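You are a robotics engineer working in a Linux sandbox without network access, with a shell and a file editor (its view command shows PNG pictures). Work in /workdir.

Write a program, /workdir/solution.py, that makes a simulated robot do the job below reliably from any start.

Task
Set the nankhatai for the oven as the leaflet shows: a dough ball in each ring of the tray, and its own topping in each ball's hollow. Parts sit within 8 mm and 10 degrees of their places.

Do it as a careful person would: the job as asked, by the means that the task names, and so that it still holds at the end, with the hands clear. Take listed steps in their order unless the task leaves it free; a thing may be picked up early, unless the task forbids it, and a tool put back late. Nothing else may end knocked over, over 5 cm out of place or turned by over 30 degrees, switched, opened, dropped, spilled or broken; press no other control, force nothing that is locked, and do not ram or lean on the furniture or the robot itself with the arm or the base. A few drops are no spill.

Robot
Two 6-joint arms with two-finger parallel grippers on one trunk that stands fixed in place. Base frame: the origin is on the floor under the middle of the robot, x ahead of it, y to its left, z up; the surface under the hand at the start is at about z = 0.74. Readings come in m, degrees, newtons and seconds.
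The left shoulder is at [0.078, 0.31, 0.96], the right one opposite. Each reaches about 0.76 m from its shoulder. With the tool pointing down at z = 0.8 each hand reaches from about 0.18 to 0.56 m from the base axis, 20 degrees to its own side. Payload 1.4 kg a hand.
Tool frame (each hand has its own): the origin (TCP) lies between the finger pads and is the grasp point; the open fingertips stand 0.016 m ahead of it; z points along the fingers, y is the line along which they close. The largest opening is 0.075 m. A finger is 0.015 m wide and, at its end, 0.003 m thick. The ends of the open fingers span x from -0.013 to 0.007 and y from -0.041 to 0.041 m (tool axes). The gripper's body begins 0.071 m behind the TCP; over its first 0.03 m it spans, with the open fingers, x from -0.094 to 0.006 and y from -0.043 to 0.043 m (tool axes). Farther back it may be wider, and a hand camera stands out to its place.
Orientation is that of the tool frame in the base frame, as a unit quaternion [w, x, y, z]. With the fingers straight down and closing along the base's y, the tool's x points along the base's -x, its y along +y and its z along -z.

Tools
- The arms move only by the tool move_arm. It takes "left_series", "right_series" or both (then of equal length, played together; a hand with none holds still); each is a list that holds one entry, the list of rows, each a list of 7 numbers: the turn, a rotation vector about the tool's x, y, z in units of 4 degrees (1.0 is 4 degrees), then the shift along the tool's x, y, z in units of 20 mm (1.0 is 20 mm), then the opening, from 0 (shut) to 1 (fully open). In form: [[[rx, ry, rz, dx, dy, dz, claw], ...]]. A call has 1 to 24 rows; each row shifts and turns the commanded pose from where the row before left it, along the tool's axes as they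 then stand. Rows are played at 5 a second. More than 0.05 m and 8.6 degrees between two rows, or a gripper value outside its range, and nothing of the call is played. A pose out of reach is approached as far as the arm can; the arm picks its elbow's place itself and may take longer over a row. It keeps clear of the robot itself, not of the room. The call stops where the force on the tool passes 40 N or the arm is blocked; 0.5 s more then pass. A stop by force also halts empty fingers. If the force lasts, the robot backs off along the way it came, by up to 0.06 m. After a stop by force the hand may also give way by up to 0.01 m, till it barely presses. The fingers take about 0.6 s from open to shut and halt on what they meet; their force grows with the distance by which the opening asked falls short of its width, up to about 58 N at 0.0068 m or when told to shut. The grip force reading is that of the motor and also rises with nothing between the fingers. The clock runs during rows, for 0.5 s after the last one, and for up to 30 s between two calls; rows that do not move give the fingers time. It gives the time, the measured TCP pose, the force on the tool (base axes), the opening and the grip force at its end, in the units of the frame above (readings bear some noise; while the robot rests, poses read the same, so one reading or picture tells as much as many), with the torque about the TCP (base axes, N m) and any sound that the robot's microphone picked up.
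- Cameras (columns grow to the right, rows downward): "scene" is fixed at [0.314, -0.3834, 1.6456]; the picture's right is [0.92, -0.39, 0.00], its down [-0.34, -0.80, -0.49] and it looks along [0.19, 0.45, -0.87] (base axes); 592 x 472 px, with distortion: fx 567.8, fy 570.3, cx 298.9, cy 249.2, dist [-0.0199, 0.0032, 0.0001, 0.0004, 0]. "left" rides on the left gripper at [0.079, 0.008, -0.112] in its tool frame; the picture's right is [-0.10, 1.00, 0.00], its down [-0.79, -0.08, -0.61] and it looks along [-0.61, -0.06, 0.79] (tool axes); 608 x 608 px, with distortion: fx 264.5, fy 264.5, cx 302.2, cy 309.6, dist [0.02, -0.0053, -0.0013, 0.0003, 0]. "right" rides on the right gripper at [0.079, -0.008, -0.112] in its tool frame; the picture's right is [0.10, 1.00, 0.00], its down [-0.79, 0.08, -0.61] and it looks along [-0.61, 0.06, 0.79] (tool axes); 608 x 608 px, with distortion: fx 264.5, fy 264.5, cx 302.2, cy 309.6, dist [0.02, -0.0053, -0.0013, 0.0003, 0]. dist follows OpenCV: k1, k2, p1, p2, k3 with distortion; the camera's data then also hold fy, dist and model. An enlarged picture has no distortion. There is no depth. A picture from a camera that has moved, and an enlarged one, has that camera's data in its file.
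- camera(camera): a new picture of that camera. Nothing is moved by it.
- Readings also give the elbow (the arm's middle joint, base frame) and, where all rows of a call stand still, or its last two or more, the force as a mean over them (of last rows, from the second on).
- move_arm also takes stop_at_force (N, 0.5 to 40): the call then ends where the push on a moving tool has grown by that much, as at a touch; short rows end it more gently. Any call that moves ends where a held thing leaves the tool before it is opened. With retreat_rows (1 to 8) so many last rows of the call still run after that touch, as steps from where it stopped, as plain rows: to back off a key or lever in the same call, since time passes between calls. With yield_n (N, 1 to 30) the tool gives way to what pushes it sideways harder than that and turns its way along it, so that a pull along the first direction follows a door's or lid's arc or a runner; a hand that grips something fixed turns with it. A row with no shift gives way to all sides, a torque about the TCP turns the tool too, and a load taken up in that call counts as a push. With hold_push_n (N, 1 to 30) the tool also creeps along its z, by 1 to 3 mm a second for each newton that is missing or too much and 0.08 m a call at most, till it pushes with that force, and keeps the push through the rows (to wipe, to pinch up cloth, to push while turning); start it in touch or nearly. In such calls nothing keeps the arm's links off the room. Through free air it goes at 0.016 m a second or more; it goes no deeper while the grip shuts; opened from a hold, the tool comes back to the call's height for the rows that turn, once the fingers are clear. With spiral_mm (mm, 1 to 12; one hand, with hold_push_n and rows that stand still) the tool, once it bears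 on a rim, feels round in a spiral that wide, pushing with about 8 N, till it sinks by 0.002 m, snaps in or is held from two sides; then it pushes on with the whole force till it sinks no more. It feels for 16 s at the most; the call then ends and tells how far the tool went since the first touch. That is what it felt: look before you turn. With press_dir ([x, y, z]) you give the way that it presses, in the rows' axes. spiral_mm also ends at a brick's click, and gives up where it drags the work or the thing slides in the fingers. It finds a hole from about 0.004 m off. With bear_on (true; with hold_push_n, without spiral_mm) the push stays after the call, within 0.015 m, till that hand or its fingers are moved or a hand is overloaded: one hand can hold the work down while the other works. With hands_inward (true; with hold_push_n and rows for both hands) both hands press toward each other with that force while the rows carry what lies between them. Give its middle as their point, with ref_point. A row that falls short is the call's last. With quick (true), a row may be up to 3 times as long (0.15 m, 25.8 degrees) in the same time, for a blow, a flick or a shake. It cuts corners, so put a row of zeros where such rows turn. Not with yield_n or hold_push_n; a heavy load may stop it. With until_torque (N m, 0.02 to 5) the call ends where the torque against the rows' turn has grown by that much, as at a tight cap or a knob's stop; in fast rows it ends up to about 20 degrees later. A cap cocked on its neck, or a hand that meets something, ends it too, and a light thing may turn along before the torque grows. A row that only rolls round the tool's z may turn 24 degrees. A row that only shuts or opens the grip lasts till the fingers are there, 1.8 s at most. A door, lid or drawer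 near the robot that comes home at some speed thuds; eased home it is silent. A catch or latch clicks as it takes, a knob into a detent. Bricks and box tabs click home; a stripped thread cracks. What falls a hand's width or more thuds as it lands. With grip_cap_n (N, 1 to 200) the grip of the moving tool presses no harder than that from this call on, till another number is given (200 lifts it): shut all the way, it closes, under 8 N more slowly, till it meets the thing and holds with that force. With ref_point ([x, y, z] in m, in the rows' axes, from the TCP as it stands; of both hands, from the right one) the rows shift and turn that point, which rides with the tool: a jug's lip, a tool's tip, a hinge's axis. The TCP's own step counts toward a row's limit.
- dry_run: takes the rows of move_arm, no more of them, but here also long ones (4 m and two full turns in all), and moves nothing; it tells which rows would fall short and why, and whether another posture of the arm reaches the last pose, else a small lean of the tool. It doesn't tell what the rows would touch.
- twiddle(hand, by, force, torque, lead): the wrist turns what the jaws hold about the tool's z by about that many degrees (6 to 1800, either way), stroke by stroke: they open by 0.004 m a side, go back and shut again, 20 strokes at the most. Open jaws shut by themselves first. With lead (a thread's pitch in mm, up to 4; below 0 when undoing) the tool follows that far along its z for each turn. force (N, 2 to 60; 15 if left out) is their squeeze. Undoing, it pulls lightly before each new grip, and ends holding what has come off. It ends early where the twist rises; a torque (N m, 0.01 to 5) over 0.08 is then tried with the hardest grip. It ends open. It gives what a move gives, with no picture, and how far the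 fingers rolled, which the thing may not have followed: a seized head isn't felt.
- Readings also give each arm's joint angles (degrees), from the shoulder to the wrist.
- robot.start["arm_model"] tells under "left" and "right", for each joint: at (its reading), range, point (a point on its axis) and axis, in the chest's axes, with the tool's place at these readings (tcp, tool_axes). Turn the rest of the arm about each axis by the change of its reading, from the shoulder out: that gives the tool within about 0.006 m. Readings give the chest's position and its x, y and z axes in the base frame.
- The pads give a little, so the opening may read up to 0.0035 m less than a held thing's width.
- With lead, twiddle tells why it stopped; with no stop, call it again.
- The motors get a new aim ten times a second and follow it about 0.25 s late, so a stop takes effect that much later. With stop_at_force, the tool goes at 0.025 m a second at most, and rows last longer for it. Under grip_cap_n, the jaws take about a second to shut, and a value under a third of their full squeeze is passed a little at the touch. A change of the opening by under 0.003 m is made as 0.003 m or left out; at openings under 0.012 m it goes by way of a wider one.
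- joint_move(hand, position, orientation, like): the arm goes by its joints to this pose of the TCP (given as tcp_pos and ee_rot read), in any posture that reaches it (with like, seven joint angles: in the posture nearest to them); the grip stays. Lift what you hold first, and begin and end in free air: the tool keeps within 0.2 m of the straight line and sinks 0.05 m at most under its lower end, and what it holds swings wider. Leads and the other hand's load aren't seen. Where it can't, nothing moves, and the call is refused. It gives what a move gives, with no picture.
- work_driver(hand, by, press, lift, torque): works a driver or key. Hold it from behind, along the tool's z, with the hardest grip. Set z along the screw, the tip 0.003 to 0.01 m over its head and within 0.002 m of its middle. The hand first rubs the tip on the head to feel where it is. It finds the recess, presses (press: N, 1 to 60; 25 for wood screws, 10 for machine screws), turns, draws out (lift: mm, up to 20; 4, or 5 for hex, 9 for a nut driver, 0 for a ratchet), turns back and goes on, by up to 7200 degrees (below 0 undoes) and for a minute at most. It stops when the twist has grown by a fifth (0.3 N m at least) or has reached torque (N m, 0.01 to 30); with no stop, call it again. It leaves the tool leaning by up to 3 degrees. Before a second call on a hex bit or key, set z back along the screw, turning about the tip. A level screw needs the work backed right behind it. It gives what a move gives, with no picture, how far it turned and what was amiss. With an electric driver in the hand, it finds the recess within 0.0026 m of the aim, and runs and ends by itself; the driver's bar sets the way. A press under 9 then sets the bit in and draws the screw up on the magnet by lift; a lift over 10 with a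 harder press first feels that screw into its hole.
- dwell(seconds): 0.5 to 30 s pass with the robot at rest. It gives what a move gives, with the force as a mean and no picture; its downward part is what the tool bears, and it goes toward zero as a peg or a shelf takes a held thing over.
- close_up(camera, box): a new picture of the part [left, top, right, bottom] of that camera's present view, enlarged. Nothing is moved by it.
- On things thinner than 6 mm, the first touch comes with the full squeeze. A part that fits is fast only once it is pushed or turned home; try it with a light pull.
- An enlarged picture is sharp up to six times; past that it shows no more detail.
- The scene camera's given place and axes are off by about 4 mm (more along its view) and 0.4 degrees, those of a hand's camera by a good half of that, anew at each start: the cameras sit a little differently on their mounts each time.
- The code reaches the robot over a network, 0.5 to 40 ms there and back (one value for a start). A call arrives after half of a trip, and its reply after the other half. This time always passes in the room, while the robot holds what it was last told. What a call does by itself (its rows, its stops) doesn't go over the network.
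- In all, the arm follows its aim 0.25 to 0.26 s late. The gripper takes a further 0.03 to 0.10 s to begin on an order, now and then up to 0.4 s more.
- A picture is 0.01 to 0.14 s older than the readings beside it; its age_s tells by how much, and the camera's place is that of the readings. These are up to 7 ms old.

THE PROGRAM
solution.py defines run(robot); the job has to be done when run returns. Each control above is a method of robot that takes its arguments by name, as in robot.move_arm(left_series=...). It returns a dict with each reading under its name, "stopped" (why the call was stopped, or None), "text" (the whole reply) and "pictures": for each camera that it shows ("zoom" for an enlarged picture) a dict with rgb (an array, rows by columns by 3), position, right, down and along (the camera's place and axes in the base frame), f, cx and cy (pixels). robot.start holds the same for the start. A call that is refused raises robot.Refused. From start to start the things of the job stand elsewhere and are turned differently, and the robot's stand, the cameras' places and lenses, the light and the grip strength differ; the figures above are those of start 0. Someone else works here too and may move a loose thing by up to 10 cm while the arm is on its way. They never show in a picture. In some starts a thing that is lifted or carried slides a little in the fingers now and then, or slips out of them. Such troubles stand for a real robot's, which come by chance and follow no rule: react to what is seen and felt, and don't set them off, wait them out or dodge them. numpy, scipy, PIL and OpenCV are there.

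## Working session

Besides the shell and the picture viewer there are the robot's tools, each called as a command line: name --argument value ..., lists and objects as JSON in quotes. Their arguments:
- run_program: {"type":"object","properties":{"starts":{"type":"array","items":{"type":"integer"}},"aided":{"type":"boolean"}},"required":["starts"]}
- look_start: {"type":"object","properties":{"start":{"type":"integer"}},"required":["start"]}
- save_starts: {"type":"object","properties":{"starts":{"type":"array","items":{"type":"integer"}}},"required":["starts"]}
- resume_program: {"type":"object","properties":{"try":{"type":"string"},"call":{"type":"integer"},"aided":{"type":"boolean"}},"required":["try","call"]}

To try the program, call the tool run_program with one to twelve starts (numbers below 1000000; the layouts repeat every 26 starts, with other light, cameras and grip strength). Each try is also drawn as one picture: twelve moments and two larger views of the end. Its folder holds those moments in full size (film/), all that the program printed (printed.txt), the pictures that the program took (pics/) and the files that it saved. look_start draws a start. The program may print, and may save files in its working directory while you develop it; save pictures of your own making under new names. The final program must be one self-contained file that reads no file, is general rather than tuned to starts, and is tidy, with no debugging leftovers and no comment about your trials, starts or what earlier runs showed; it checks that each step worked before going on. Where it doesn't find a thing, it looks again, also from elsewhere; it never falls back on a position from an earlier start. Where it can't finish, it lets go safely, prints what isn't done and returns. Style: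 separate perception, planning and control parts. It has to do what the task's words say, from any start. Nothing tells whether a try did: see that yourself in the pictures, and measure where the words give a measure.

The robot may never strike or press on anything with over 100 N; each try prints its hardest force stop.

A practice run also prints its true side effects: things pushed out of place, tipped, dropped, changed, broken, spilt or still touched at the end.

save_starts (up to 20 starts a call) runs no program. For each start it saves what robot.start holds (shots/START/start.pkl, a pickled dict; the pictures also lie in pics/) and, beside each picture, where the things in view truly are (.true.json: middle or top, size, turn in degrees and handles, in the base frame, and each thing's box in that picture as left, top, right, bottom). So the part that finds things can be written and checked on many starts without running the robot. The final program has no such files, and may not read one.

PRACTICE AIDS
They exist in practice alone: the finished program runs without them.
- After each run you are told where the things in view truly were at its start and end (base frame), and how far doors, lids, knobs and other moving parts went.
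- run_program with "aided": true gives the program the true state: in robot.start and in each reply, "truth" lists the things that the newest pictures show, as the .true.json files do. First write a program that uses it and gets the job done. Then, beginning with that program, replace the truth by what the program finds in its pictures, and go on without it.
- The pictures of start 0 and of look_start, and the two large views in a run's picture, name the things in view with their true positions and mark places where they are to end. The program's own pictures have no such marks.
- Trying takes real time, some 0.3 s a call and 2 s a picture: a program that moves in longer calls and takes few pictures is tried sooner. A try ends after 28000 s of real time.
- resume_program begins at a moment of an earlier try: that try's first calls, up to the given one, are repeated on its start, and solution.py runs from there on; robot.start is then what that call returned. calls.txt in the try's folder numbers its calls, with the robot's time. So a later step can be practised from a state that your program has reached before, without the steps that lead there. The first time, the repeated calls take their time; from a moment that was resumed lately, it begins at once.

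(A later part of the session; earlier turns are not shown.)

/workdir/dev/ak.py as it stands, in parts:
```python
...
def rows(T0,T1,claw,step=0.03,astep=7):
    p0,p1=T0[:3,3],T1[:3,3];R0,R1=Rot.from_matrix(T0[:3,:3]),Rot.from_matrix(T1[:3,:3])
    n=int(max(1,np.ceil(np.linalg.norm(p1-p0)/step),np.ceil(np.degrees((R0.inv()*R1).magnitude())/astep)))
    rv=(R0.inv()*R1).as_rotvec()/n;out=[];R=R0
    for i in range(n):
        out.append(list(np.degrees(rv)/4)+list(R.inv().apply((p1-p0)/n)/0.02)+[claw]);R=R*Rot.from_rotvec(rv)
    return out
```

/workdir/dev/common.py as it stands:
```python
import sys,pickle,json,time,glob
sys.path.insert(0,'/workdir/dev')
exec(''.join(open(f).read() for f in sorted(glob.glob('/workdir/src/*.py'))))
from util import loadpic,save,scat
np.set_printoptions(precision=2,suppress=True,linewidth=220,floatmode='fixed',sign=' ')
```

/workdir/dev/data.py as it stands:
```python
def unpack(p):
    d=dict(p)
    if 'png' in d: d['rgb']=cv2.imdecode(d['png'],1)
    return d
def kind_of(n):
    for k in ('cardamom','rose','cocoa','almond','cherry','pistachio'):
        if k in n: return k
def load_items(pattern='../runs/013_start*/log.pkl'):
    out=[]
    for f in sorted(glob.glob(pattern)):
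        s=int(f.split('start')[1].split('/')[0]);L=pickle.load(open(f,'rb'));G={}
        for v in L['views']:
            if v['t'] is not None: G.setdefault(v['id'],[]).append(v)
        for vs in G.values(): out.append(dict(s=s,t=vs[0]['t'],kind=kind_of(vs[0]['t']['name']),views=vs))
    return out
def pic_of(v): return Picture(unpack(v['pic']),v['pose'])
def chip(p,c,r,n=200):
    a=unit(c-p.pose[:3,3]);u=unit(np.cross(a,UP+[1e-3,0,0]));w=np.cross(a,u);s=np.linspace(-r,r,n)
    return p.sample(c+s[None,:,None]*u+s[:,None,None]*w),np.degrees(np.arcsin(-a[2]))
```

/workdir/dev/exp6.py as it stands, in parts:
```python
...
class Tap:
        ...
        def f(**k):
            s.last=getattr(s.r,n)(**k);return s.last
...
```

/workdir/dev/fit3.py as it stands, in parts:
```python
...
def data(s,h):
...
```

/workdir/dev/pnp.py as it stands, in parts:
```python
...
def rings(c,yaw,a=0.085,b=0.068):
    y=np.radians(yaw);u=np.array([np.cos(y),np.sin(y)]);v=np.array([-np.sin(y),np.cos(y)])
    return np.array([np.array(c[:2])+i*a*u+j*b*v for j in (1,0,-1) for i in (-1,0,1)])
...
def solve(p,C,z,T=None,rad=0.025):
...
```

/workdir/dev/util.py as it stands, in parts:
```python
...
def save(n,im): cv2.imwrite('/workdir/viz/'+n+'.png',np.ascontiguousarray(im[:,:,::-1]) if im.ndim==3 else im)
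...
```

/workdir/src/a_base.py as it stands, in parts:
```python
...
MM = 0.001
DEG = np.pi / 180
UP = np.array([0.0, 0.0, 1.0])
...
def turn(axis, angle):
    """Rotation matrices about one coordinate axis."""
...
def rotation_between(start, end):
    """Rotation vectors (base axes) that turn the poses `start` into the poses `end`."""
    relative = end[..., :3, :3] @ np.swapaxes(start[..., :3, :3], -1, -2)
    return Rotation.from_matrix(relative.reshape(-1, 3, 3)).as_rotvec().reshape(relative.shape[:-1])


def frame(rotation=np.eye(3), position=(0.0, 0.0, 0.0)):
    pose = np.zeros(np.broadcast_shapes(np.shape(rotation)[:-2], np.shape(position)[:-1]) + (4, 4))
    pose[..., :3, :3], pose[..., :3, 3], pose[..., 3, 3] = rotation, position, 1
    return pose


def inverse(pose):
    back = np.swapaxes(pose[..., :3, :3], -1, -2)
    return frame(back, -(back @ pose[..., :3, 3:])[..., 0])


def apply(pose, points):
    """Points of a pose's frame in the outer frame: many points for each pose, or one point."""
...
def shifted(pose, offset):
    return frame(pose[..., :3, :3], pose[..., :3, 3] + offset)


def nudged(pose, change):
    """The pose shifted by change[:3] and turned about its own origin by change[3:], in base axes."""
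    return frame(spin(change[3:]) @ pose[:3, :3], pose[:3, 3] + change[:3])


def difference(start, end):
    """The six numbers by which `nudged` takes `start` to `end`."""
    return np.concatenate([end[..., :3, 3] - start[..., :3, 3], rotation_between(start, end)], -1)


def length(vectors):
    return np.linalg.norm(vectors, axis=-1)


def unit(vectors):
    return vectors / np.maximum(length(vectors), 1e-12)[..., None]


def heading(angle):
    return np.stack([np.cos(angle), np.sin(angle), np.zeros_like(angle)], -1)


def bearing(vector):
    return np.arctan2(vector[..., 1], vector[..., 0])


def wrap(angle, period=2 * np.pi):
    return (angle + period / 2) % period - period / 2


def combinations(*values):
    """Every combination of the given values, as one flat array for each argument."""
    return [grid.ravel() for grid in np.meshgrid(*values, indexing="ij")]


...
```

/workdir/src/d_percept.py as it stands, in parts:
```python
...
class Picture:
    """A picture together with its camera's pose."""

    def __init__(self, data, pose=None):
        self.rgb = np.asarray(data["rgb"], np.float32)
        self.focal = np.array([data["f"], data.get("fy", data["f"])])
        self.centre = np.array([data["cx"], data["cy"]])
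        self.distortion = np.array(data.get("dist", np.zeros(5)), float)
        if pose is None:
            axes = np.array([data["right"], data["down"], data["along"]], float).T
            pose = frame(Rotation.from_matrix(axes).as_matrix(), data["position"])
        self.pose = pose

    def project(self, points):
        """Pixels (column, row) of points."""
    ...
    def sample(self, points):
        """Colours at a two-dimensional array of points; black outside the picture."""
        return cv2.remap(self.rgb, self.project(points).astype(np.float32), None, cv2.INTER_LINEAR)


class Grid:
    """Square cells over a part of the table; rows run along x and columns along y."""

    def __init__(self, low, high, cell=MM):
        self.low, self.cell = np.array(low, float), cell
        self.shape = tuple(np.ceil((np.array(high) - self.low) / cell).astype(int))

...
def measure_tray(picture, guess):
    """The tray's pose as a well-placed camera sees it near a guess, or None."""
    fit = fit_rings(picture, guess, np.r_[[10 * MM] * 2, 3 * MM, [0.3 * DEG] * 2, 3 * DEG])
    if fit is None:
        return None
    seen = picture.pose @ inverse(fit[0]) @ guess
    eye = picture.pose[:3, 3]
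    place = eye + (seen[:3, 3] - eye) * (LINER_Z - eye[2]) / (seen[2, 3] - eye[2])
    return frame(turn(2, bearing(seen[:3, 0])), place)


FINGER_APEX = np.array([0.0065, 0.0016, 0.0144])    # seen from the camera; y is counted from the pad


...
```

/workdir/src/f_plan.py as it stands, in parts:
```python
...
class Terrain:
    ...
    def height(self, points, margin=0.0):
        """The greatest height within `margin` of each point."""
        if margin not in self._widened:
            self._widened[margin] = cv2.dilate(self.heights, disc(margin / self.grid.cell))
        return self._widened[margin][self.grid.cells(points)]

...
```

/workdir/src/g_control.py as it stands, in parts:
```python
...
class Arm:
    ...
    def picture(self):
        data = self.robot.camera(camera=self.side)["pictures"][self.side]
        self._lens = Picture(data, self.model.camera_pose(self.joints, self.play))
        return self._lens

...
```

View /workdir/viz/a.png

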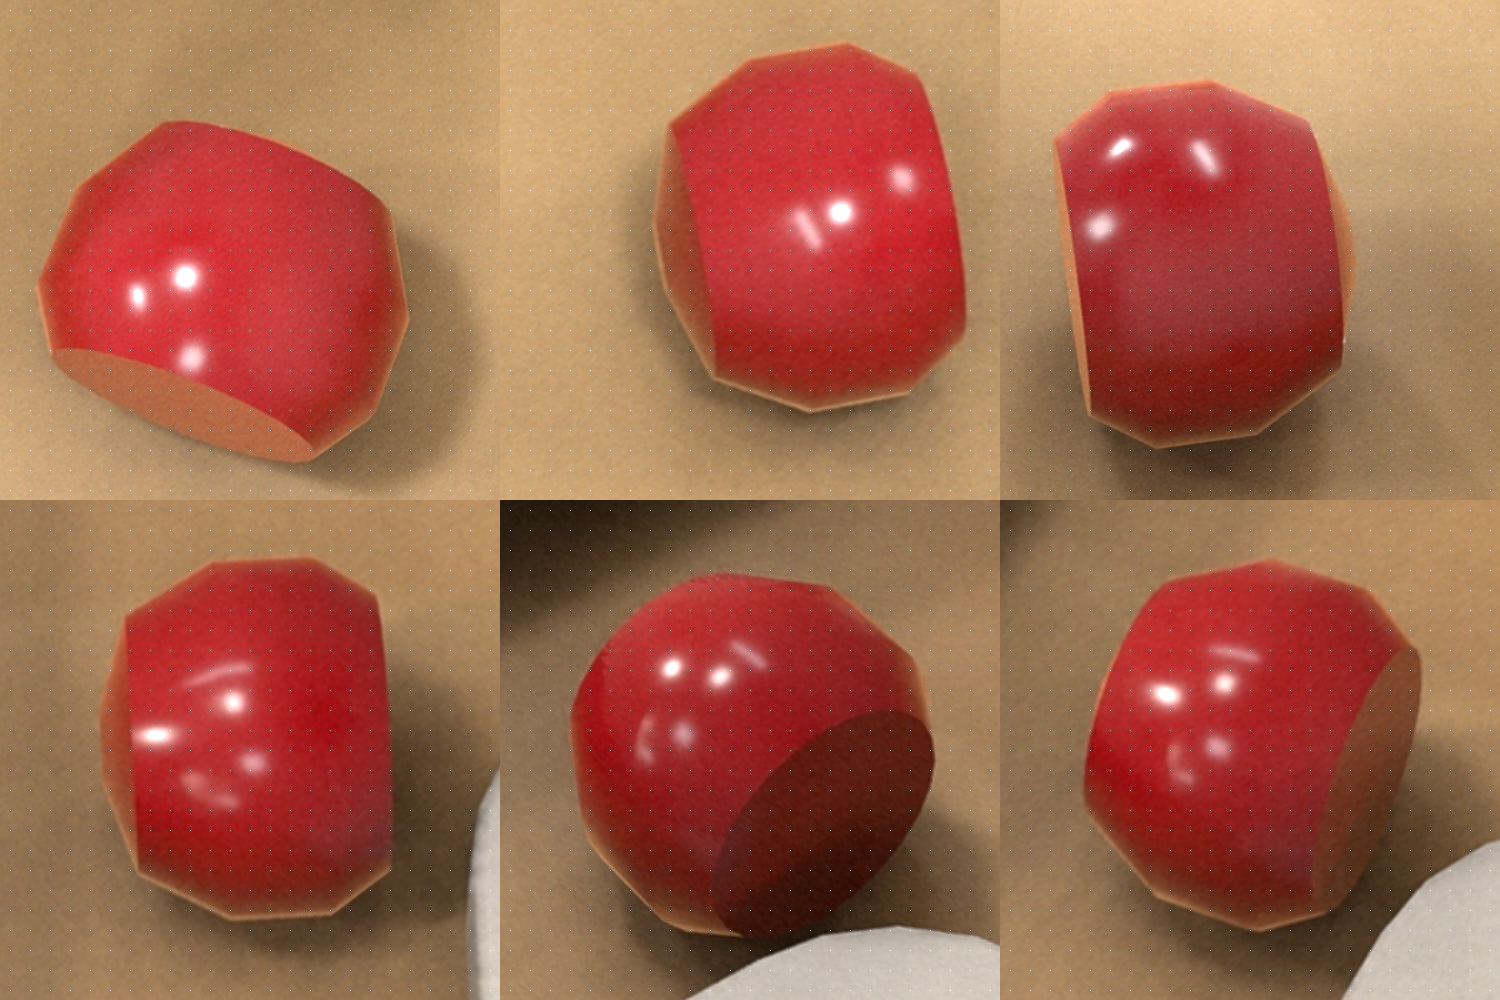

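```bash
cd /workdir && cat > src/b_shapes.py <<'E'


# ======================================================================================
# Known shapes, and what the leaflet asks for
# ======================================================================================

TABLE_Z, LINER_Z, BOARD_Z, RIM_Z = 0.740, 0.744, 0.748, 0.753
TRAY_SIZE, LINER_SIZE = np.array([0.29, 0.24]), np.array([0.2644, 0.2152])
RING_RADIUS = 0.0249
# Ring centres in the tray's frame, far row first; x runs along the rows, to the right.
RINGS = np.array([[0.08505 * column, 0.06805 * row, 0.0] for row in (1, 0, -1) for column in (-1, 0, 1)])
# The leaflet's steps: what goes into which row. Nuts lie along the row, narrow end to the right.
STEPS = [("cardamom", 0), ("rose", 1), ("cocoa", 2), ("almond", 0), ("cherry", 1), ("pistachio", 2)]


@dataclass(eq=False)
class Shape:
    """A part as a stack of level rings round its middle, right way up; x points to a nut's narrow end."""

    rings: np.ndarray           # ring, corner, coordinate
    is_round: bool
    grip_axes: list             # lines along which it can be pinched, each with the angle it may be off by
    gloss: float = 0.0          # how far reflections eat into its outline

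    def __post_init__(self):
        self.corners = self.rings.reshape(-1, 3)
        self.radius = length(self.corners).max()
        self.height = np.ptp(self.corners[:, 2])
        closed = np.concatenate([self.rings[:1] * [0, 0, 1], self.rings, self.rings[-1:] * [0, 0, 1]])
        closed = np.concatenate([closed, closed[:, :1]], 1)
        self.skin = cv2.resize(closed, (20 * int(self.radius / MM), 24 * len(closed))).reshape(-1, 3)


def turned_rings(profile, corners):
    spokes = heading(np.linspace(0, 2 * np.pi, corners, endpoint=False))
    return MM * np.array([radius * spokes + z * UP for radius, z in profile])


def nut_rings(size, taper):
    x, y, _ = heading(np.linspace(0, 2 * np.pi, 20, endpoint=False)).T
    y = y * (1 - taper * x)
    levels = [(0.54, -1), (0.868, -0.69), (1, -0.19), (0.932, 0.4), (0.652, 0.836), (0.24, 1)]
    return MM * np.array(size) / 2 * [np.column_stack([s * x, s * y / y.max(), z + 0 * x]) for s, z in levels]


ALL_ROUND = [(axis, 4 * DEG) for axis in heading(np.linspace(0, np.pi, 24, endpoint=False))]
NUT_AXES = [(np.eye(3)[0], 8 * DEG), (np.eye(3)[1], 8 * DEG), (np.eye(3)[2], 8 * DEG)]
BALL = Shape(turned_rings([(17, -8.5), (19.7, -6.7), (20.7, -2.65), (20.3, 2.35), (18.5, 6.4), (15.9, 8.5)], 48),
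             True, ALL_ROUND)
HOLLOW_RADII, HOLLOW_DEPTH = (12.5 * MM, 15.5 * MM), 3 * MM
CHERRY = Shape(turned_rings([(6.9, -7), (9, -3.95), (9, 1.05), (6.35, 5.55), (2.25, 7)], 24),
               True, ALL_ROUND + 4 * [(UP, 4 * DEG)], gloss=0.4 * MM)
# The cherry's two sharp edges: radius, height, and how steeply the faces on either side of it look up.
CHERRY_CREASES = [(6.9 * MM, -7 * MM, -90 * DEG, -35 * DEG), (6.35 * MM, 5.55 * MM, 30 * DEG, 71 * DEG)]
SHAPES = {"cardamom": BALL, "rose": BALL, "cocoa": BALL, "cherry": CHERRY,
          "almond": Shape(nut_rings((23.4, 13.85, 8.9), 0.28), False, NUT_AXES),
          "pistachio": Shape(nut_rings((20.2, 11.45, 10.0), 0.105), False, NUT_AXES)}

# Each material's colours, as a stretch of (log red/green, log green/blue) counted from the liner's.
TINTS = {"liner": [(-0.01, -0.02), (0.03, 0.04)], "wood": [(0.04, -0.02), (0.15, 0.18)],
         "grey": [(-0.14, -0.27), (-0.04, -0.11)], "blue": [(-0.47, -0.55), (-0.32, -0.47)],
         "cardamom": [(-0.10, 0.05), (0.03, 0.30)], "rose": [(0.17, -0.30), (0.36, -0.29)],
         "cocoa": [(0.13, -0.11), (0.30, 0.12)], "almond": [(0.29, 0.12), (0.39, 0.40)],
         "cherry": [(0.60, -0.20), (1.60, -0.33)], "pistachio": [(-0.17, 0.36), (-0.27, 0.75)]}
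BROWNS = {"almond", "cocoa"}    # their colours overlap, so size tells them apart
E
python - <<'E'
s=open('/workdir/src/d_percept.py').read()
s=s[:s.index("\nFINGER_APEX")].rstrip()+"\n"
s=s.replace('''    def __init__(self, data, pose=None):
        self.rgb = np.asarray(data["rgb"], np.float32)
''','''    def __init__(self, data, pose=None, cast=None):
        self.rgb = np.asarray(data["rgb"], np.float32)
        self.cast = cast        # the liner's tint as this camera sees it
''')
s=s.replace('''        return cv2.remap(self.rgb, self.project(points).astype(np.float32), None, cv2.INTER_LINEAR)
''','''        return cv2.remap(self.rgb, self.project(points).astype(np.float32), None, cv2.INTER_LINEAR)

    @property
    def eye(self):
        return self.pose[:3, 3]
''')
s=s.replace("    eye = picture.pose[:3, 3]\n    place = eye + (seen[:3, 3] - eye) * (LINER_Z - eye[2]) / (seen[2, 3] - eye[2])\n    return frame(turn(2, bearing(seen[:3, 0])), place)","    return frame(turn(2, bearing(seen[:3, 0])), at_height(picture.eye, seen[:3, 3], LINER_Z))")
open('/workdir/src/d_percept.py','w').write(s)
s=open('/workdir/src/a_base.py').read()
s=s.replace('''def combinations(''','''def tilt(pose):
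    return np.arccos(np.clip(pose[..., 2, 2], -1, 1))


def at_height(eye, point, z):
    """Where the ray from an eye through a point is at this height."""
    return eye + (point - eye) * (z - eye[2]) / (point[2] - eye[2])


def combinations(''')
open('/workdir/src/a_base.py','w').write(s)
E
cat > src/d_percept2.py <<'E'


# ---- Colours ------------------------------------------------------------------------

def tint(colours):
    return -np.diff(np.log(colours + 4), axis=-1)


def tint_distances(colours, cast):
    """How far colours are from each material's."""
    u, v = np.moveaxis(tint(colours) - cast.astype(np.float32), -1, 0)
    distances = {}
    for name, ((u0, v0), (u1, v1)) in TINTS.items():
        du, dv = u1 - u0, v1 - v0
        share = np.clip(((u - u0) * du + (v - v0) * dv) / (du * du + dv * dv), 0, 1)
        distances[name] = np.hypot(u - u0 - share * du, v - v0 - share * dv)
    return distances


def likeness(distances, name):
    """From 0 to 1: over a half where a colour is nearer to this material's than to any other."""
    alike = BROWNS if name in BROWNS else {name}
    own, rival = distances[name], np.min([distances[other] for other in TINTS if other not in alike], 0)
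    return np.clip(0.5 + (rival - own) / (rival + own + 0.02), 0, 1)


# ---- The exact pose of a part -------------------------------------------------------

SPOKES = heading(np.linspace(0, 2 * np.pi, 90, endpoint=False))[:, :2]
FINE_SPOKES = heading(np.linspace(0, 2 * np.pi, 240, endpoint=False))[:, :2]
PATCH_CELL = 0.1 * MM


@dataclass
class Outline:
    """A part's outline in a plane through it that faces the camera."""

    plane: np.ndarray
    distance: float
    points: np.ndarray
    normals: np.ndarray
    patch: np.ndarray       # the picture in that plane

    @property
    def eye(self):
        return apply(self.plane, [0, 0, -self.distance])


def facing(eye, point):
    along = unit(point - eye)
    right = unit(np.cross(along, [0.001, 0, 1]))
    return frame(np.column_stack([right, np.cross(along, right), along]), point)


def best_loop(score, stiffness):
    """The smooth closed path with the best sum over an array of spokes by radii."""
    radii = np.arange(score.shape[1])
    cost = stiffness * (radii[:, None] - radii) ** 2
    total, sources = np.zeros(len(radii)), []
    for spoke in range(-15, len(score) + 15):
        options = total[:, None] - cost
        sources.append(options.argmax(0))
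        total = options[sources[-1], radii] + score[spoke % len(score)]
    path = [total.argmax()]
    for source in sources[:0:-1]:
        path.append(source[path[-1]])
    return np.array(path[::-1][15:-15])


def trace_outline(picture, kind, guess):
    """The outline of a part of this kind that shows near a guessed place, or None."""
    size = SHAPES[kind].radius
    cells = int((size + 5 * MM) / PATCH_CELL)
    square = PATCH_CELL * np.dstack([*np.meshgrid(*2 * [np.arange(-cells, cells + 1)]), np.zeros(2 * [2 * cells + 1])])
    plane, coarse = facing(picture.eye, guess), 1.3 * square[::5, ::5]
    colours = cv2.blur(picture.sample(apply(plane, coarse)), (2, 2))
    alike, middle = coarse[likeness(tint_distances(colours, picture.cast), kind) > 0.5], np.zeros(3)
    for _ in range(8):
        near = alike[length(alike - middle) < size + MM]
        if len(near) < 60:
            return None
        middle = near.mean(0)
    plane = facing(picture.eye, apply(plane, middle))
    patch = picture.sample(apply(plane, square))

    radii = np.arange(0.2 * size, size + 4 * MM, 0.08 * MM)
    polar = (SPOKES[:, None] * radii[:, None] / PATCH_CELL + cells).astype(np.float32)
    colours = cv2.remap(cv2.GaussianBlur(patch, (0, 0), 1.2), polar, None, cv2.INTER_LINEAR)
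    alike = np.cumsum(np.pad(likeness(tint_distances(colours, picture.cast), kind), ((0, 0), (15, 15)), "edge"), 1)
    ending = (2 * alike[:, 15:-15] - alike[:, :-30] - alike[:, 30:]) / 15
    colours = cv2.GaussianBlur(np.sqrt(cv2.remap(patch, polar, None, cv2.INTER_LINEAR) + 4), (0, 1), 1.2)
    edge = length(np.gradient(colours, axis=1))
    path = best_loop(ending + 0.8 * edge / (edge + 0.1), 0.12 * (0.08 * MM / (radii * 2 * np.pi / len(SPOKES))) ** 2)
    points = SPOKES * radii[path][:, None]
    normals = unit(np.roll(points, -3, 0) - np.roll(points, 3, 0))[:, ::-1] * [1, -1]
    clear = ending[np.arange(len(path)), path] > 0.3
    if clear.mean() < 0.45:
        return None
    return Outline(plane, length(plane[:3, 3] - picture.eye), points[clear], normals[clear], patch)


def trial_rotations(shape):
    """Rotations spread over all the ways in which a part can lie."""
    if not shape.is_round:
        yaw, pitch, roll = combinations(*(DEG * np.arange(*steps) for steps in ((0, 360, 15), (-60, 61, 20), (0, 360, 30))))
        return turn(2, yaw) @ turn(1, pitch) @ turn(0, roll)
    count = 1700 if shape is CHERRY else 200
    return turn(2, 2.39996 * np.arange(count)) @ turn(1, np.arccos(np.linspace(1, -1, count)))


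def match_roughly(shape, outline, rotations):
    """How badly the part's outline matches under each rotation, and where its middle then shows."""
    points, normals = outline.points[::3], outline.normals[::3]
    reach = ((normals @ outline.plane[:3, :2].T @ rotations).astype(np.float32) @ shape.corners.T.astype(np.float32))
    gaps = (points * normals).sum(1) - reach.max(-1) + shape.gloss
    middles = gaps @ np.linalg.pinv(normals).T
    return np.log1p(((gaps - middles @ normals.T) / (0.4 * MM)) ** 2).mean(1), middles


def match_creases(outline, rotations, middles):
    """How well the cherry's sharp edges show where each rotation puts them."""
    soft = cv2.GaussianBlur(np.sqrt(outline.patch + 4), (0, 0), 1.3)
    down, right = np.gradient(soft - cv2.GaussianBlur(soft, (0, 0), 4), axis=(0, 1))
    edges = np.array([length(np.cos(angle) * right + np.sin(angle) * down) for angle in np.arange(8) * np.pi / 8])
    edges = edges / (edges + 3 * np.median(edges) + 0.01) - 0.33
    side = len(soft)
    shifts = np.column_stack(combinations(*2 * [np.arange(-8, 9, 2)]))
    spokes, local = heading(np.linspace(0, 2 * np.pi, 24, endpoint=False)), outline.plane[:3, :3].T @ rotations
    score = -0.0015 * (shifts ** 2).sum(1)
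    for radius, height, *slopes in CHERRY_CREASES:
        points = apply(frame(local), radius * spokes + height * UP)
        faces = [apply(frame(local), np.cos(slope) * spokes + np.sin(slope) * UP)[..., 2] for slope in slopes]
        tangents = bearing(apply(frame(local), np.cross(UP, spokes)))
        flat = (points[..., :2] + middles[:, None]) * outline.distance / (outline.distance + points[..., 2:])
        column, row = np.moveaxis(np.clip(np.rint(flat / PATCH_CELL).astype(int) + side // 2, 8, side - 9), -1, 0)
        cells = ((np.rint(tangents * 8 / np.pi).astype(int) + 4) % 8 * side + row) * side + column
        found = edges.ravel()[cells[..., None] + shifts @ [1, side]]
        score = score + np.einsum("rp,rps->rs", np.minimum(*faces) < -0.05, found) / len(spokes)
    return score.max(1)


def refine_pose(shape, outlines, pose, prior, spread, steps):
    """Fits a pose to outlines; all but the last may be shifted a little. Gives it, its cost and its misfit.

    The pose is held to `prior` with these six spreads.
    """
    count, noise = len(outlines), 0.12 * MM + 0.5 * shape.gloss
    stiffness = np.r_[spread, [0.7 * MM] * (2 * count - 2), [0.03 * MM] * 2, [0.06 * MM + shape.gloss] * count] ** -2
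    slack = np.zeros(3 * count)     # each outline's shift, then each one's swelling
    for _ in range(steps):
        slopes, gaps = [], []
        for number, outline in enumerate(outlines):
            shift = slice(2 * number, 2 * number + 2)
            local = apply(inverse(outline.plane) @ pose, shape.corners)
            flat = local[:, :2] * outline.distance / (outline.distance + local[:, 2:]) + slack[shift]
            reach = FINE_SPOKES @ flat.T
            beyond = outline.points @ FINE_SPOKES.T - reach.max(1)
            side = beyond.argmax(1)
            normals = FINE_SPOKES[side]
            points = apply(outline.plane, np.column_stack([outline.points, local[reach.argmax(1)[side], 2]]))
            pushes = np.column_stack([normals, -(normals * outline.points).sum(1) / outline.distance]) @ outline.plane[:3, :3].T
            own = np.zeros((len(side), 3 * count))
            own[:, shift], own[:, 2 * count + number] = normals, 1
            slopes.append(np.hstack([pushes, np.cross(points - pose[:3, 3], pushes), own]))
            gaps.append(beyond.max(1) + shape.gloss - slack[2 * count + number])
        slopes, gaps = np.vstack(slopes), np.concatenate(gaps)
        weights, state = 0.5 / (noise ** 2 + gaps ** 2), np.r_[difference(prior, pose), slack]
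        change = np.linalg.solve((slopes.T * weights) @ slopes + np.diag(stiffness + np.r_[[0] * 3, [20] * 3, 0 * slack]),
                                 slopes.T @ (weights * gaps) - stiffness * state)
        pose, slack = nudged(pose, change[:6]), slack + change[6:]
    return pose, 0.5 * np.log1p((gaps / noise) ** 2).sum() + stiffness @ state ** 2, np.percentile(abs(gaps), 60) / noise


def lies_differently(shape, poses, pose):
    """The angle by which poses of a part are turned from one pose; a round part's own turn does not count."""
    if shape.is_round:
        return np.arccos(np.clip(poses[..., :3, 2] @ pose[:3, 2], -1, 1))
    return length(rotation_between(pose, poses))


@dataclass
class Fit:
    pose: np.ndarray
    matches: bool       # the outlines are those of such a part
    lead: float         # by how much it beats the best fit that lies another way


def fit_part(shape, outlines, guess, spread=None):
    """The pose that explains a part's outlines best. Without six spreads round the guess, it may lie any way."""
    rotations = np.concatenate([trial_rotations(shape), guess[None, :3, :3]])
    costs = 0 if spread is None else 0.05 * (lies_differently(shape, rotations, guess) / spread[3]) ** 2
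    for outline in outlines:
        cost, middles = match_roughly(shape, outline, rotations)
        costs = costs + (0.3 * cost - 2 * match_creases(outline, rotations, middles) if shape is CHERRY else cost)
    if shape is CHERRY:
        start = frame(rotations[costs.argmin()], guess[:3, 3])
        pose, _, misfit = refine_pose(shape, outlines, start, start, np.r_[[8 * MM] * 3 if spread is None else spread[:3], [DEG] * 3], 8)
        others = costs[lies_differently(shape, rotations, start) > 25 * DEG]
        return Fit(pose, misfit < 1.5, 30 * (others.min() - costs.min()))
    starts = []
    for start in frame(rotations[np.argsort(costs)[:200]], guess[:3, 3]):
        if len(starts) < (4 if shape.is_round or spread is not None else 16):
            if not starts or lies_differently(shape, np.array(starts), start).min() > 35 * DEG:
                starts.append(start)
    loose = np.r_[[8 * MM] * 3, [3.0] * 3]
    fits = [refine_pose(shape, outlines, start, *((start, loose) if spread is None else (guess, spread)), 12)
            for start in starts]
    pose, cost, misfit = min(fits, key=lambda fit: fit[1])
    others = [fit[1] for fit in fits if lies_differently(shape, fit[0], pose) > 25 * DEG]
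    return Fit(pose, misfit < 1.5, min(others, default=np.inf) - cost)
E
cd dev && cat >> data.py <<'E'
LIN=pickle.load(open('lin.pkl','rb'))
def pic2(i,v): return Picture(unpack(v['pic']),shifted(v['pose'],0.002*UP),LIN[i['s'],v['h']])
E
cat > t_fit.py <<'E'
exec(open('common.py').read());exec(open('data.py').read())
I=load_items();rng=np.random.default_rng(0)
for i in I:
    if i['kind'] not in sys.argv[1].split(','): continue
    t=i['t'];c=np.array(t['centre']);g=c+rng.normal(0,0.002,3);t0=time.time()
    O=[trace_outline(pic2(i,v),i['kind'],g) for v in i['views']];sh=SHAPES[i['kind']];t1=time.time()-t0
    out=f"{i['s']:2d} {i['kind'][:4]} t{t['tilt']:3d} {''.join('x' if o is None else '.' for o in O)}";O=[o for o in O if o]
    for n in range(1,min(len(O),3)+1):
        t0=time.time();f=fit_part(sh,O[:n],frame(position=g));dt=tilt(f.pose)/DEG-t['tilt']
        out+=f" | dt{dt:4.0f} "+('' if sh.is_round else f"dy{wrap(bearing(f.pose[:3,0])-t['yaw']*DEG)/DEG:4.0f} ")+f"dz{(f.pose[2,3]-c[2])*1000:4.1f} L{min(f.lead,99):3.0f}{'' if f.matches else ' BAD'}"
    print(out,'%.1fs'%(time.time()-t0))
E
export OMP_NUM_THREADS=1 OPENBLAS_NUM_THREADS=1; python t_fit.py almond,pistachio > /tmp/a.txt 2>&1 & python t_fit.py cherry,cocoa > /tmp/p.txt 2>&1; wait; cat /tmp/a.txt /tmp/p.txt
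```

```text
11 almo t  0 .... | dt  25 dy  -1 dz 0.0 L  2 | dt   1 dy  -0 dz 0.1 L 17 | dt   1 dy  -0 dz 0.5 L 38 0.2s
11 almo t  0 .... | dt   2 dy   0 dz-0.5 L  0 | dt   1 dy   0 dz 0.3 L 18 | dt   0 dy   0 dz 0.3 L 32 0.2s
11 almo t  0 .... | dt   1 dy  -0 dz-0.6 L  4 | dt   0 dy  -0 dz 0.1 L 23 | dt   0 dy  -0 dz 0.0 L 38 0.2s
11 pist t  0 .... | dt  15 dy   1 dz 0.1 L  0 | dt   1 dy   0 dz 0.2 L 10 | dt 170 dy  -0 dz-0.5 L 14 0.2s
17 almo t  0 .... | dt  26 dy  -1 dz-0.6 L  2 | dt   1 dy  -0 dz-0.5 L 20 | dt   1 dy  -0 dz 0.3 L 37 0.2s
17 almo t  0 .... | dt   2 dy  -1 dz 0.4 L  2 | dt   1 dy  -1 dz-0.1 L 21 | dt   1 dy  -1 dz 0.4 L 38 0.2s
17 almo t  0 .... | dt   3 dy   1 dz-1.0 L  7 | dt   1 dy   1 dz-1.1 L 27 | dt   1 dy   0 dz-0.2 L 45 0.2s
17 pist t  0 .... | dt   1 dy   0 dz-0.3 L  3 | dt   1 dy   0 dz-0.3 L 27 | dt   1 dy   0 dz 0.7 L 37 0.2s
19 almo t180 .... | dt  -2 dy  -0 dz 1.3 L  1 | dt  -1 dy  -0 dz 1.4 L  7 | dt  -1 dy  -0 dz 1.0 L 25 0.2s
19 almo t 56 .... | dt   0 dy  -0 dz 2.7 L 13 | dt  -1 dy   1 dz 0.6 L 42 | dt  -1 dy   0 dz 1.3 L 79 0.2s
19 almo t  0 .... | dt   3 dy  -0 dz-1.1 L  4 | dt   1 dy  -0 dz-0.5 L 19 | dt   1 dy  -0 dz 0.3 L 38 0.2s
19 pist t 98 .... | dt  -2 dy   0 dz 1.5 L  1 | dt  -1 dy  -0 dz 0.8 L 14 | dt  -0 dy   0 dz 1.8 L 21 0.2s
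 2 almo t 45 .... | dt  -1 dy  -0 dz 0.4 L  7 | dt  -0 dy  -0 dz-0.3 L 33 | dt   0 dy  -1 dz 0.2 L 42 0.2s
 2 almo t  0 .... | dt 161 dy   0 dz-0.3 L  0 | dt   2 dy  -0 dz 0.4 L  8 | dt   2 dy  -0 dz 1.2 L 23 0.2s
 2 almo t  0 .... | dt   6 dy   0 dz-0.5 L  2 | dt   2 dy  -0 dz 0.5 L 22 | dt   1 dy  -0 dz 0.4 L 36 0.2s
 2 pist t  0 .... | dt  25 dy   0 dz 0.0 L  2 | dt 158 dy  -2 dz-0.8 L  1 | dt   3 dy  -1 dz-0.1 L 25 0.2s
21 almo t  0 .... | dt 142 dy  -6 dz-0.2 L  0 | dt   1 dy  -0 dz-0.3 L 12 | dt   1 dy  -0 dz 0.0 L 35 0.2s
21 almo t  0 .... | dt   3 dy  -0 dz 0.6 L  3 | dt   4 dy   0 dz-0.6 L  9 | dt   3 dy   0 dz-0.7 L 11 0.2s
21 almo t  0 .... | dt   1 dy  -1 dz-0.4 L  3 | dt   1 dy  -1 dz-0.0 L 21 | dt   1 dy  -1 dz 0.1 L 40 0.2s
21 pist t  0 .... | dt  27 dy   4 dz-0.2 L  0 | dt   1 dy  -1 dz-0.9 L 13 | dt   1 dy  -1 dz-0.5 L 26 0.2s
23 almo t  0 .... | dt   0 dy  -0 dz-0.2 L  2 | dt   1 dy  -0 dz 0.2 L 28 | dt   0 dy  -0 dz 0.4 L 37 0.2s
23 almo t180 .... | dt  -1 dy  -1 dz 2.2 L  1 | dt  -2 dy  -1 dz 0.7 L  2 | dt  -2 dy  -1 dz 1.1 L  4 0.2s
23 pist t 52 .... | dt   2 dy   1 dz 2.8 L  4 | dt   1 dy   1 dz 0.9 L 21 | dt   0 dy   0 dz 1.0 L 40 0.2s
24 almo t 72 .... | dt  -1 dy  -2 dz 3.0 L  0 | dt  -2 dy  -1 dz 1.3 L  1 | dt  -3 dy  -0 dz-0.4 L 21 0.2s
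24 almo t  0 .... | dt   5 dy   0 dz-0.8 L  0 | dt   1 dy  -0 dz-0.2 L 17 | dt   1 dy  -0 dz 0.1 L 29 0.2s
24 almo t  0 .... | dt   1 dy  -0 dz-0.9 L  3 | dt   0 dy  -0 dz-0.3 L 26 | dt   1 dy  -0 dz 0.4 L 35 0.2s
24 pist t  0 .... | dt  22 dy  -0 dz-0.7 L  0 | dt   2 dy   1 dz-1.0 L  8 | dt   1 dy   1 dz-0.3 L 20 0.2s
 7 almo t  0 .... | dt   1 dy   1 dz-0.8 L  2 | dt   0 dy   1 dz 0.4 L 14 | dt   1 dy   1 dz 0.2 L 30 0.2s
 7 almo t  0 .... | dt   1 dy  -0 dz 0.8 L  1 | dt   0 dy  -0 dz-0.2 L 15 | dt   1 dy   0 dz-0.3 L 36 0.2s
 7 almo t  0 .... | dt   1 dy  -0 dz 0.6 L  4 | dt   1 dy  -0 dz 0.2 L 27 | dt   1 dy   0 dz 0.1 L 40 0.2s
 7 pist t 76 .... | dt   1 dy   0 dz 0.5 L  2 | dt   1 dy   0 dz 0.7 L 17 | dt  29 dy   0 dz 0.1 L  9 0.2s
11 coco t  0 ... | dt   4 dz-0.5 L  1 | dt   0 dz 0.4 L 23 | dt   0 dz 0.3 L 68 0.1s
11 cher t  0 .... | dt  51 dz-1.7 L  0 | dt  90 dz 1.1 L  1 | dt 150 dz-1.5 L  1 0.4s
11 cher t180 .... | dt -88 dz-0.2 L  1 | dt  -1 dz-0.2 L  9 | dt  -4 dz-0.2 L 18 0.4s
11 cher t180 .... | dt  -0 dz 1.6 L  7 | dt  -0 dz 0.8 L 15 | dt  -1 dz 1.6 L 26 0.4s
17 coco t  0 ... | dt   1 dz-0.5 L  3 | dt   0 dz 0.3 L 55 | dt   0 dz-0.3 L 87 0.0s
17 cher t161 .... | dt -35 dz 2.7 L  0 | dt  -7 dz 1.6 L  2 | dt  -5 dz 1.4 L  6 0.3s
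17 cher t  0 .... | dt 113 dz-3.4 L  1 | dt   0 dz 0.6 L  4 | dt   0 dz 0.4 L 14 0.3s
17 cher t  0 .... | dt 118 dz-0.9 L  1 | dt 137 dz-2.9 L  0 | dt  86 dz-1.5 L  1 0.3s
19 coco t  0 ... | dt   0 dz-1.0 L  0 | dt   1 dz-0.6 L 33 | dt   0 dz-0.2 L 99 0.1s
19 coco t 27 ... | dt   1 dz-0.5 L  2 | dt   0 dz-0.4 L 23 | dt   0 dz-0.3 L 80 0.0s
19 cher t  0 .... | dt 122 dz-1.8 L  2 | dt   0 dz 0.6 L  5 | dt   0 dz 0.8 L 17 0.3s
19 cher t  0 .... | dt  96 dz-0.7 L  0 BAD | dt   0 dz-0.1 L  9 | dt   0 dz-0.3 L 22 0.3s
19 cher t  0 .... | dt 134 dz 0.8 L  3 | dt   0 dz 0.3 L  2 | dt   0 dz 0.7 L 14 0.3s
 2 coco t  0 ... | dt   1 dz-1.0 L 12 | dt   0 dz-0.4 L 31 | dt   0 dz-0.7 L 70 0.1s
 2 cher t161 .... | dt -35 dz 1.4 L  0 | dt -48 dz 2.2 L  1 | dt   1 dz 0.7 L 15 0.3s
 2 cher t  0 .... | dt 118 dz-0.0 L  1 | dt   0 dz 0.4 L  6 | dt   0 dz 0.2 L 16 0.3s
 2 cher t 90 .... | dt -10 dz 8.6 L 14 | dt  -3 dz 1.5 L 12 | dt  -1 dz 1.7 L  4 0.3s
21 coco t  0 ... | dt   0 dz-1.0 L  3 | dt   0 dz-0.4 L 42 | dt   0 dz-0.3 L 72 0.0s
21 coco t 26 ... | dt   1 dz-1.1 L  3 | dt   1 dz-0.8 L 18 | dt   1 dz-0.7 L 23 0.0s
21 cher t  0 .... | dt 147 dz-1.4 L  0 | dt   3 dz 0.4 L  1 | dt   0 dz 0.1 L  9 0.3s
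21 cher t161 .... | dt -65 dz 4.1 L  0 | dt   1 dz 1.5 L  0 | dt  -3 dz 2.1 L  1 0.3s
21 cher t  0 .... | dt  92 dz-2.5 L  0 BAD | dt   4 dz-0.4 L  2 | dt   0 dz-0.5 L  7 0.3s
23 coco t  0 ... | dt   1 dz-0.2 L  8 | dt   0 dz 0.1 L 38 | dt   0 dz-0.3 L 99 0.0s
23 coco t 25 ... | dt   6 dz-0.9 L  3 | dt   0 dz-0.5 L 89 | dt   0 dz-0.6 L 99 0.0s
23 cher t  0 .... | dt  93 dz 0.9 L  0 | dt   0 dz 1.5 L  1 | dt   0 dz 1.0 L 13 0.3s
23 cher t  0 .... | dt 124 dz-0.8 L  1 | dt   0 dz 1.3 L  3 | dt   1 dz 1.2 L 19 0.3s
23 cher t  0 .... | dt  92 dz-4.5 L  1 | dt  99 dz 0.9 L  0 | dt   4 dz 2.7 L  1 0.4s
24 coco t  0 ... | dt  67 dz-1.2 L  1 | dt   0 dz 0.8 L 66 | dt   0 dz 0.1 L 84 0.1s
24 cher t  0 .... | dt  83 dz 2.3 L  1 | dt 130 dz-2.4 L  2 | dt  87 dz-1.0 L  0 0.4s
24 cher t  0 .... | dt  93 dz 2.0 L  0 | dt   0 dz 0.1 L  3 | dt   0 dz-0.1 L 20 0.4s
24 cher t180 .... | dt  -0 dz-0.3 L  1 | dt  -0 dz 0.7 L  6 | dt  -4 dz-0.1 L 20 0.3s
 7 coco t  0 ... | dt   1 dz-0.2 L  6 | dt   0 dz 0.2 L 45 | dt   0 dz 0.3 L 69 0.1s
 7 cher t  0 .... | dt  47 dz-1.1 L  0 | dt   0 dz 0.9 L  0 | dt   0 dz-0.1 L  5 0.4s
 7 cher t  0 .... | dt  93 dz 2.7 L  3 | dt   0 dz-0.2 L  5 | dt   0 dz 0.3 L  5 0.4s
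 7 cher t161 .... | dt  -2 dz 3.5 L  4 | dt  -2 dz 1.3 L 15 | dt   1 dz-0.5 L 25 0.3s
```

```bash
cd /workdir/dev && cat > v6.py <<'E'
exec(open('common.py').read());exec(open('data.py').read())
I=[i for i in load_items() if i['kind']=='cherry'];rows=[]
sel=[0,3,5,11,13,17,18,21]
print([(n,i['s'],i['t']['tilt']) for n,i in enumerate(I)])
for n in sel:
    i=I[n];r=[]
    for v in i['views'][:3]:
        o=trace_outline(pic2(i,v),'cherry',np.array(i['t']['centre']))
        soft = cv2.GaussianBlur(np.sqrt(o.patch + 4), (0, 0), 1.3)
        down, right = np.gradient(soft - cv2.GaussianBlur(soft, (0, 0), 3), axis=(0, 1))
        e=np.sqrt((down**2+right**2).sum(-1));e=e/(e+3*np.median(e))
        c=len(e)//2;sl=slice(c-112,c+112)
        r+= [np.clip(o.patch[sl,sl]*1.4,0,255).astype(np.uint8),np.repeat((e[sl,sl]*255).astype(np.uint8)[...,None],3,2)]
    rows.append(np.hstack(r))
save('a',np.vstack(rows))
E
python v6.py
```

```text
[(0, 11, 0), (1, 11, 180), (2, 11, 180), (3, 17, 161), (4, 17, 0), (5, 17, 0), (6, 19, 0), (7, 19, 0), (8, 19, 0), (9, 2, 161), (10, 2, 0), (11, 2, 90), (12, 21, 0), (13, 21, 161), (14, 21, 0), (15, 23, 0), (16, 23, 0), (17, 23, 0), (18, 24, 0), (19, 24, 0), (20, 24, 180), (21, 7, 0), (22, 7, 0), (23, 7, 161)]
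```

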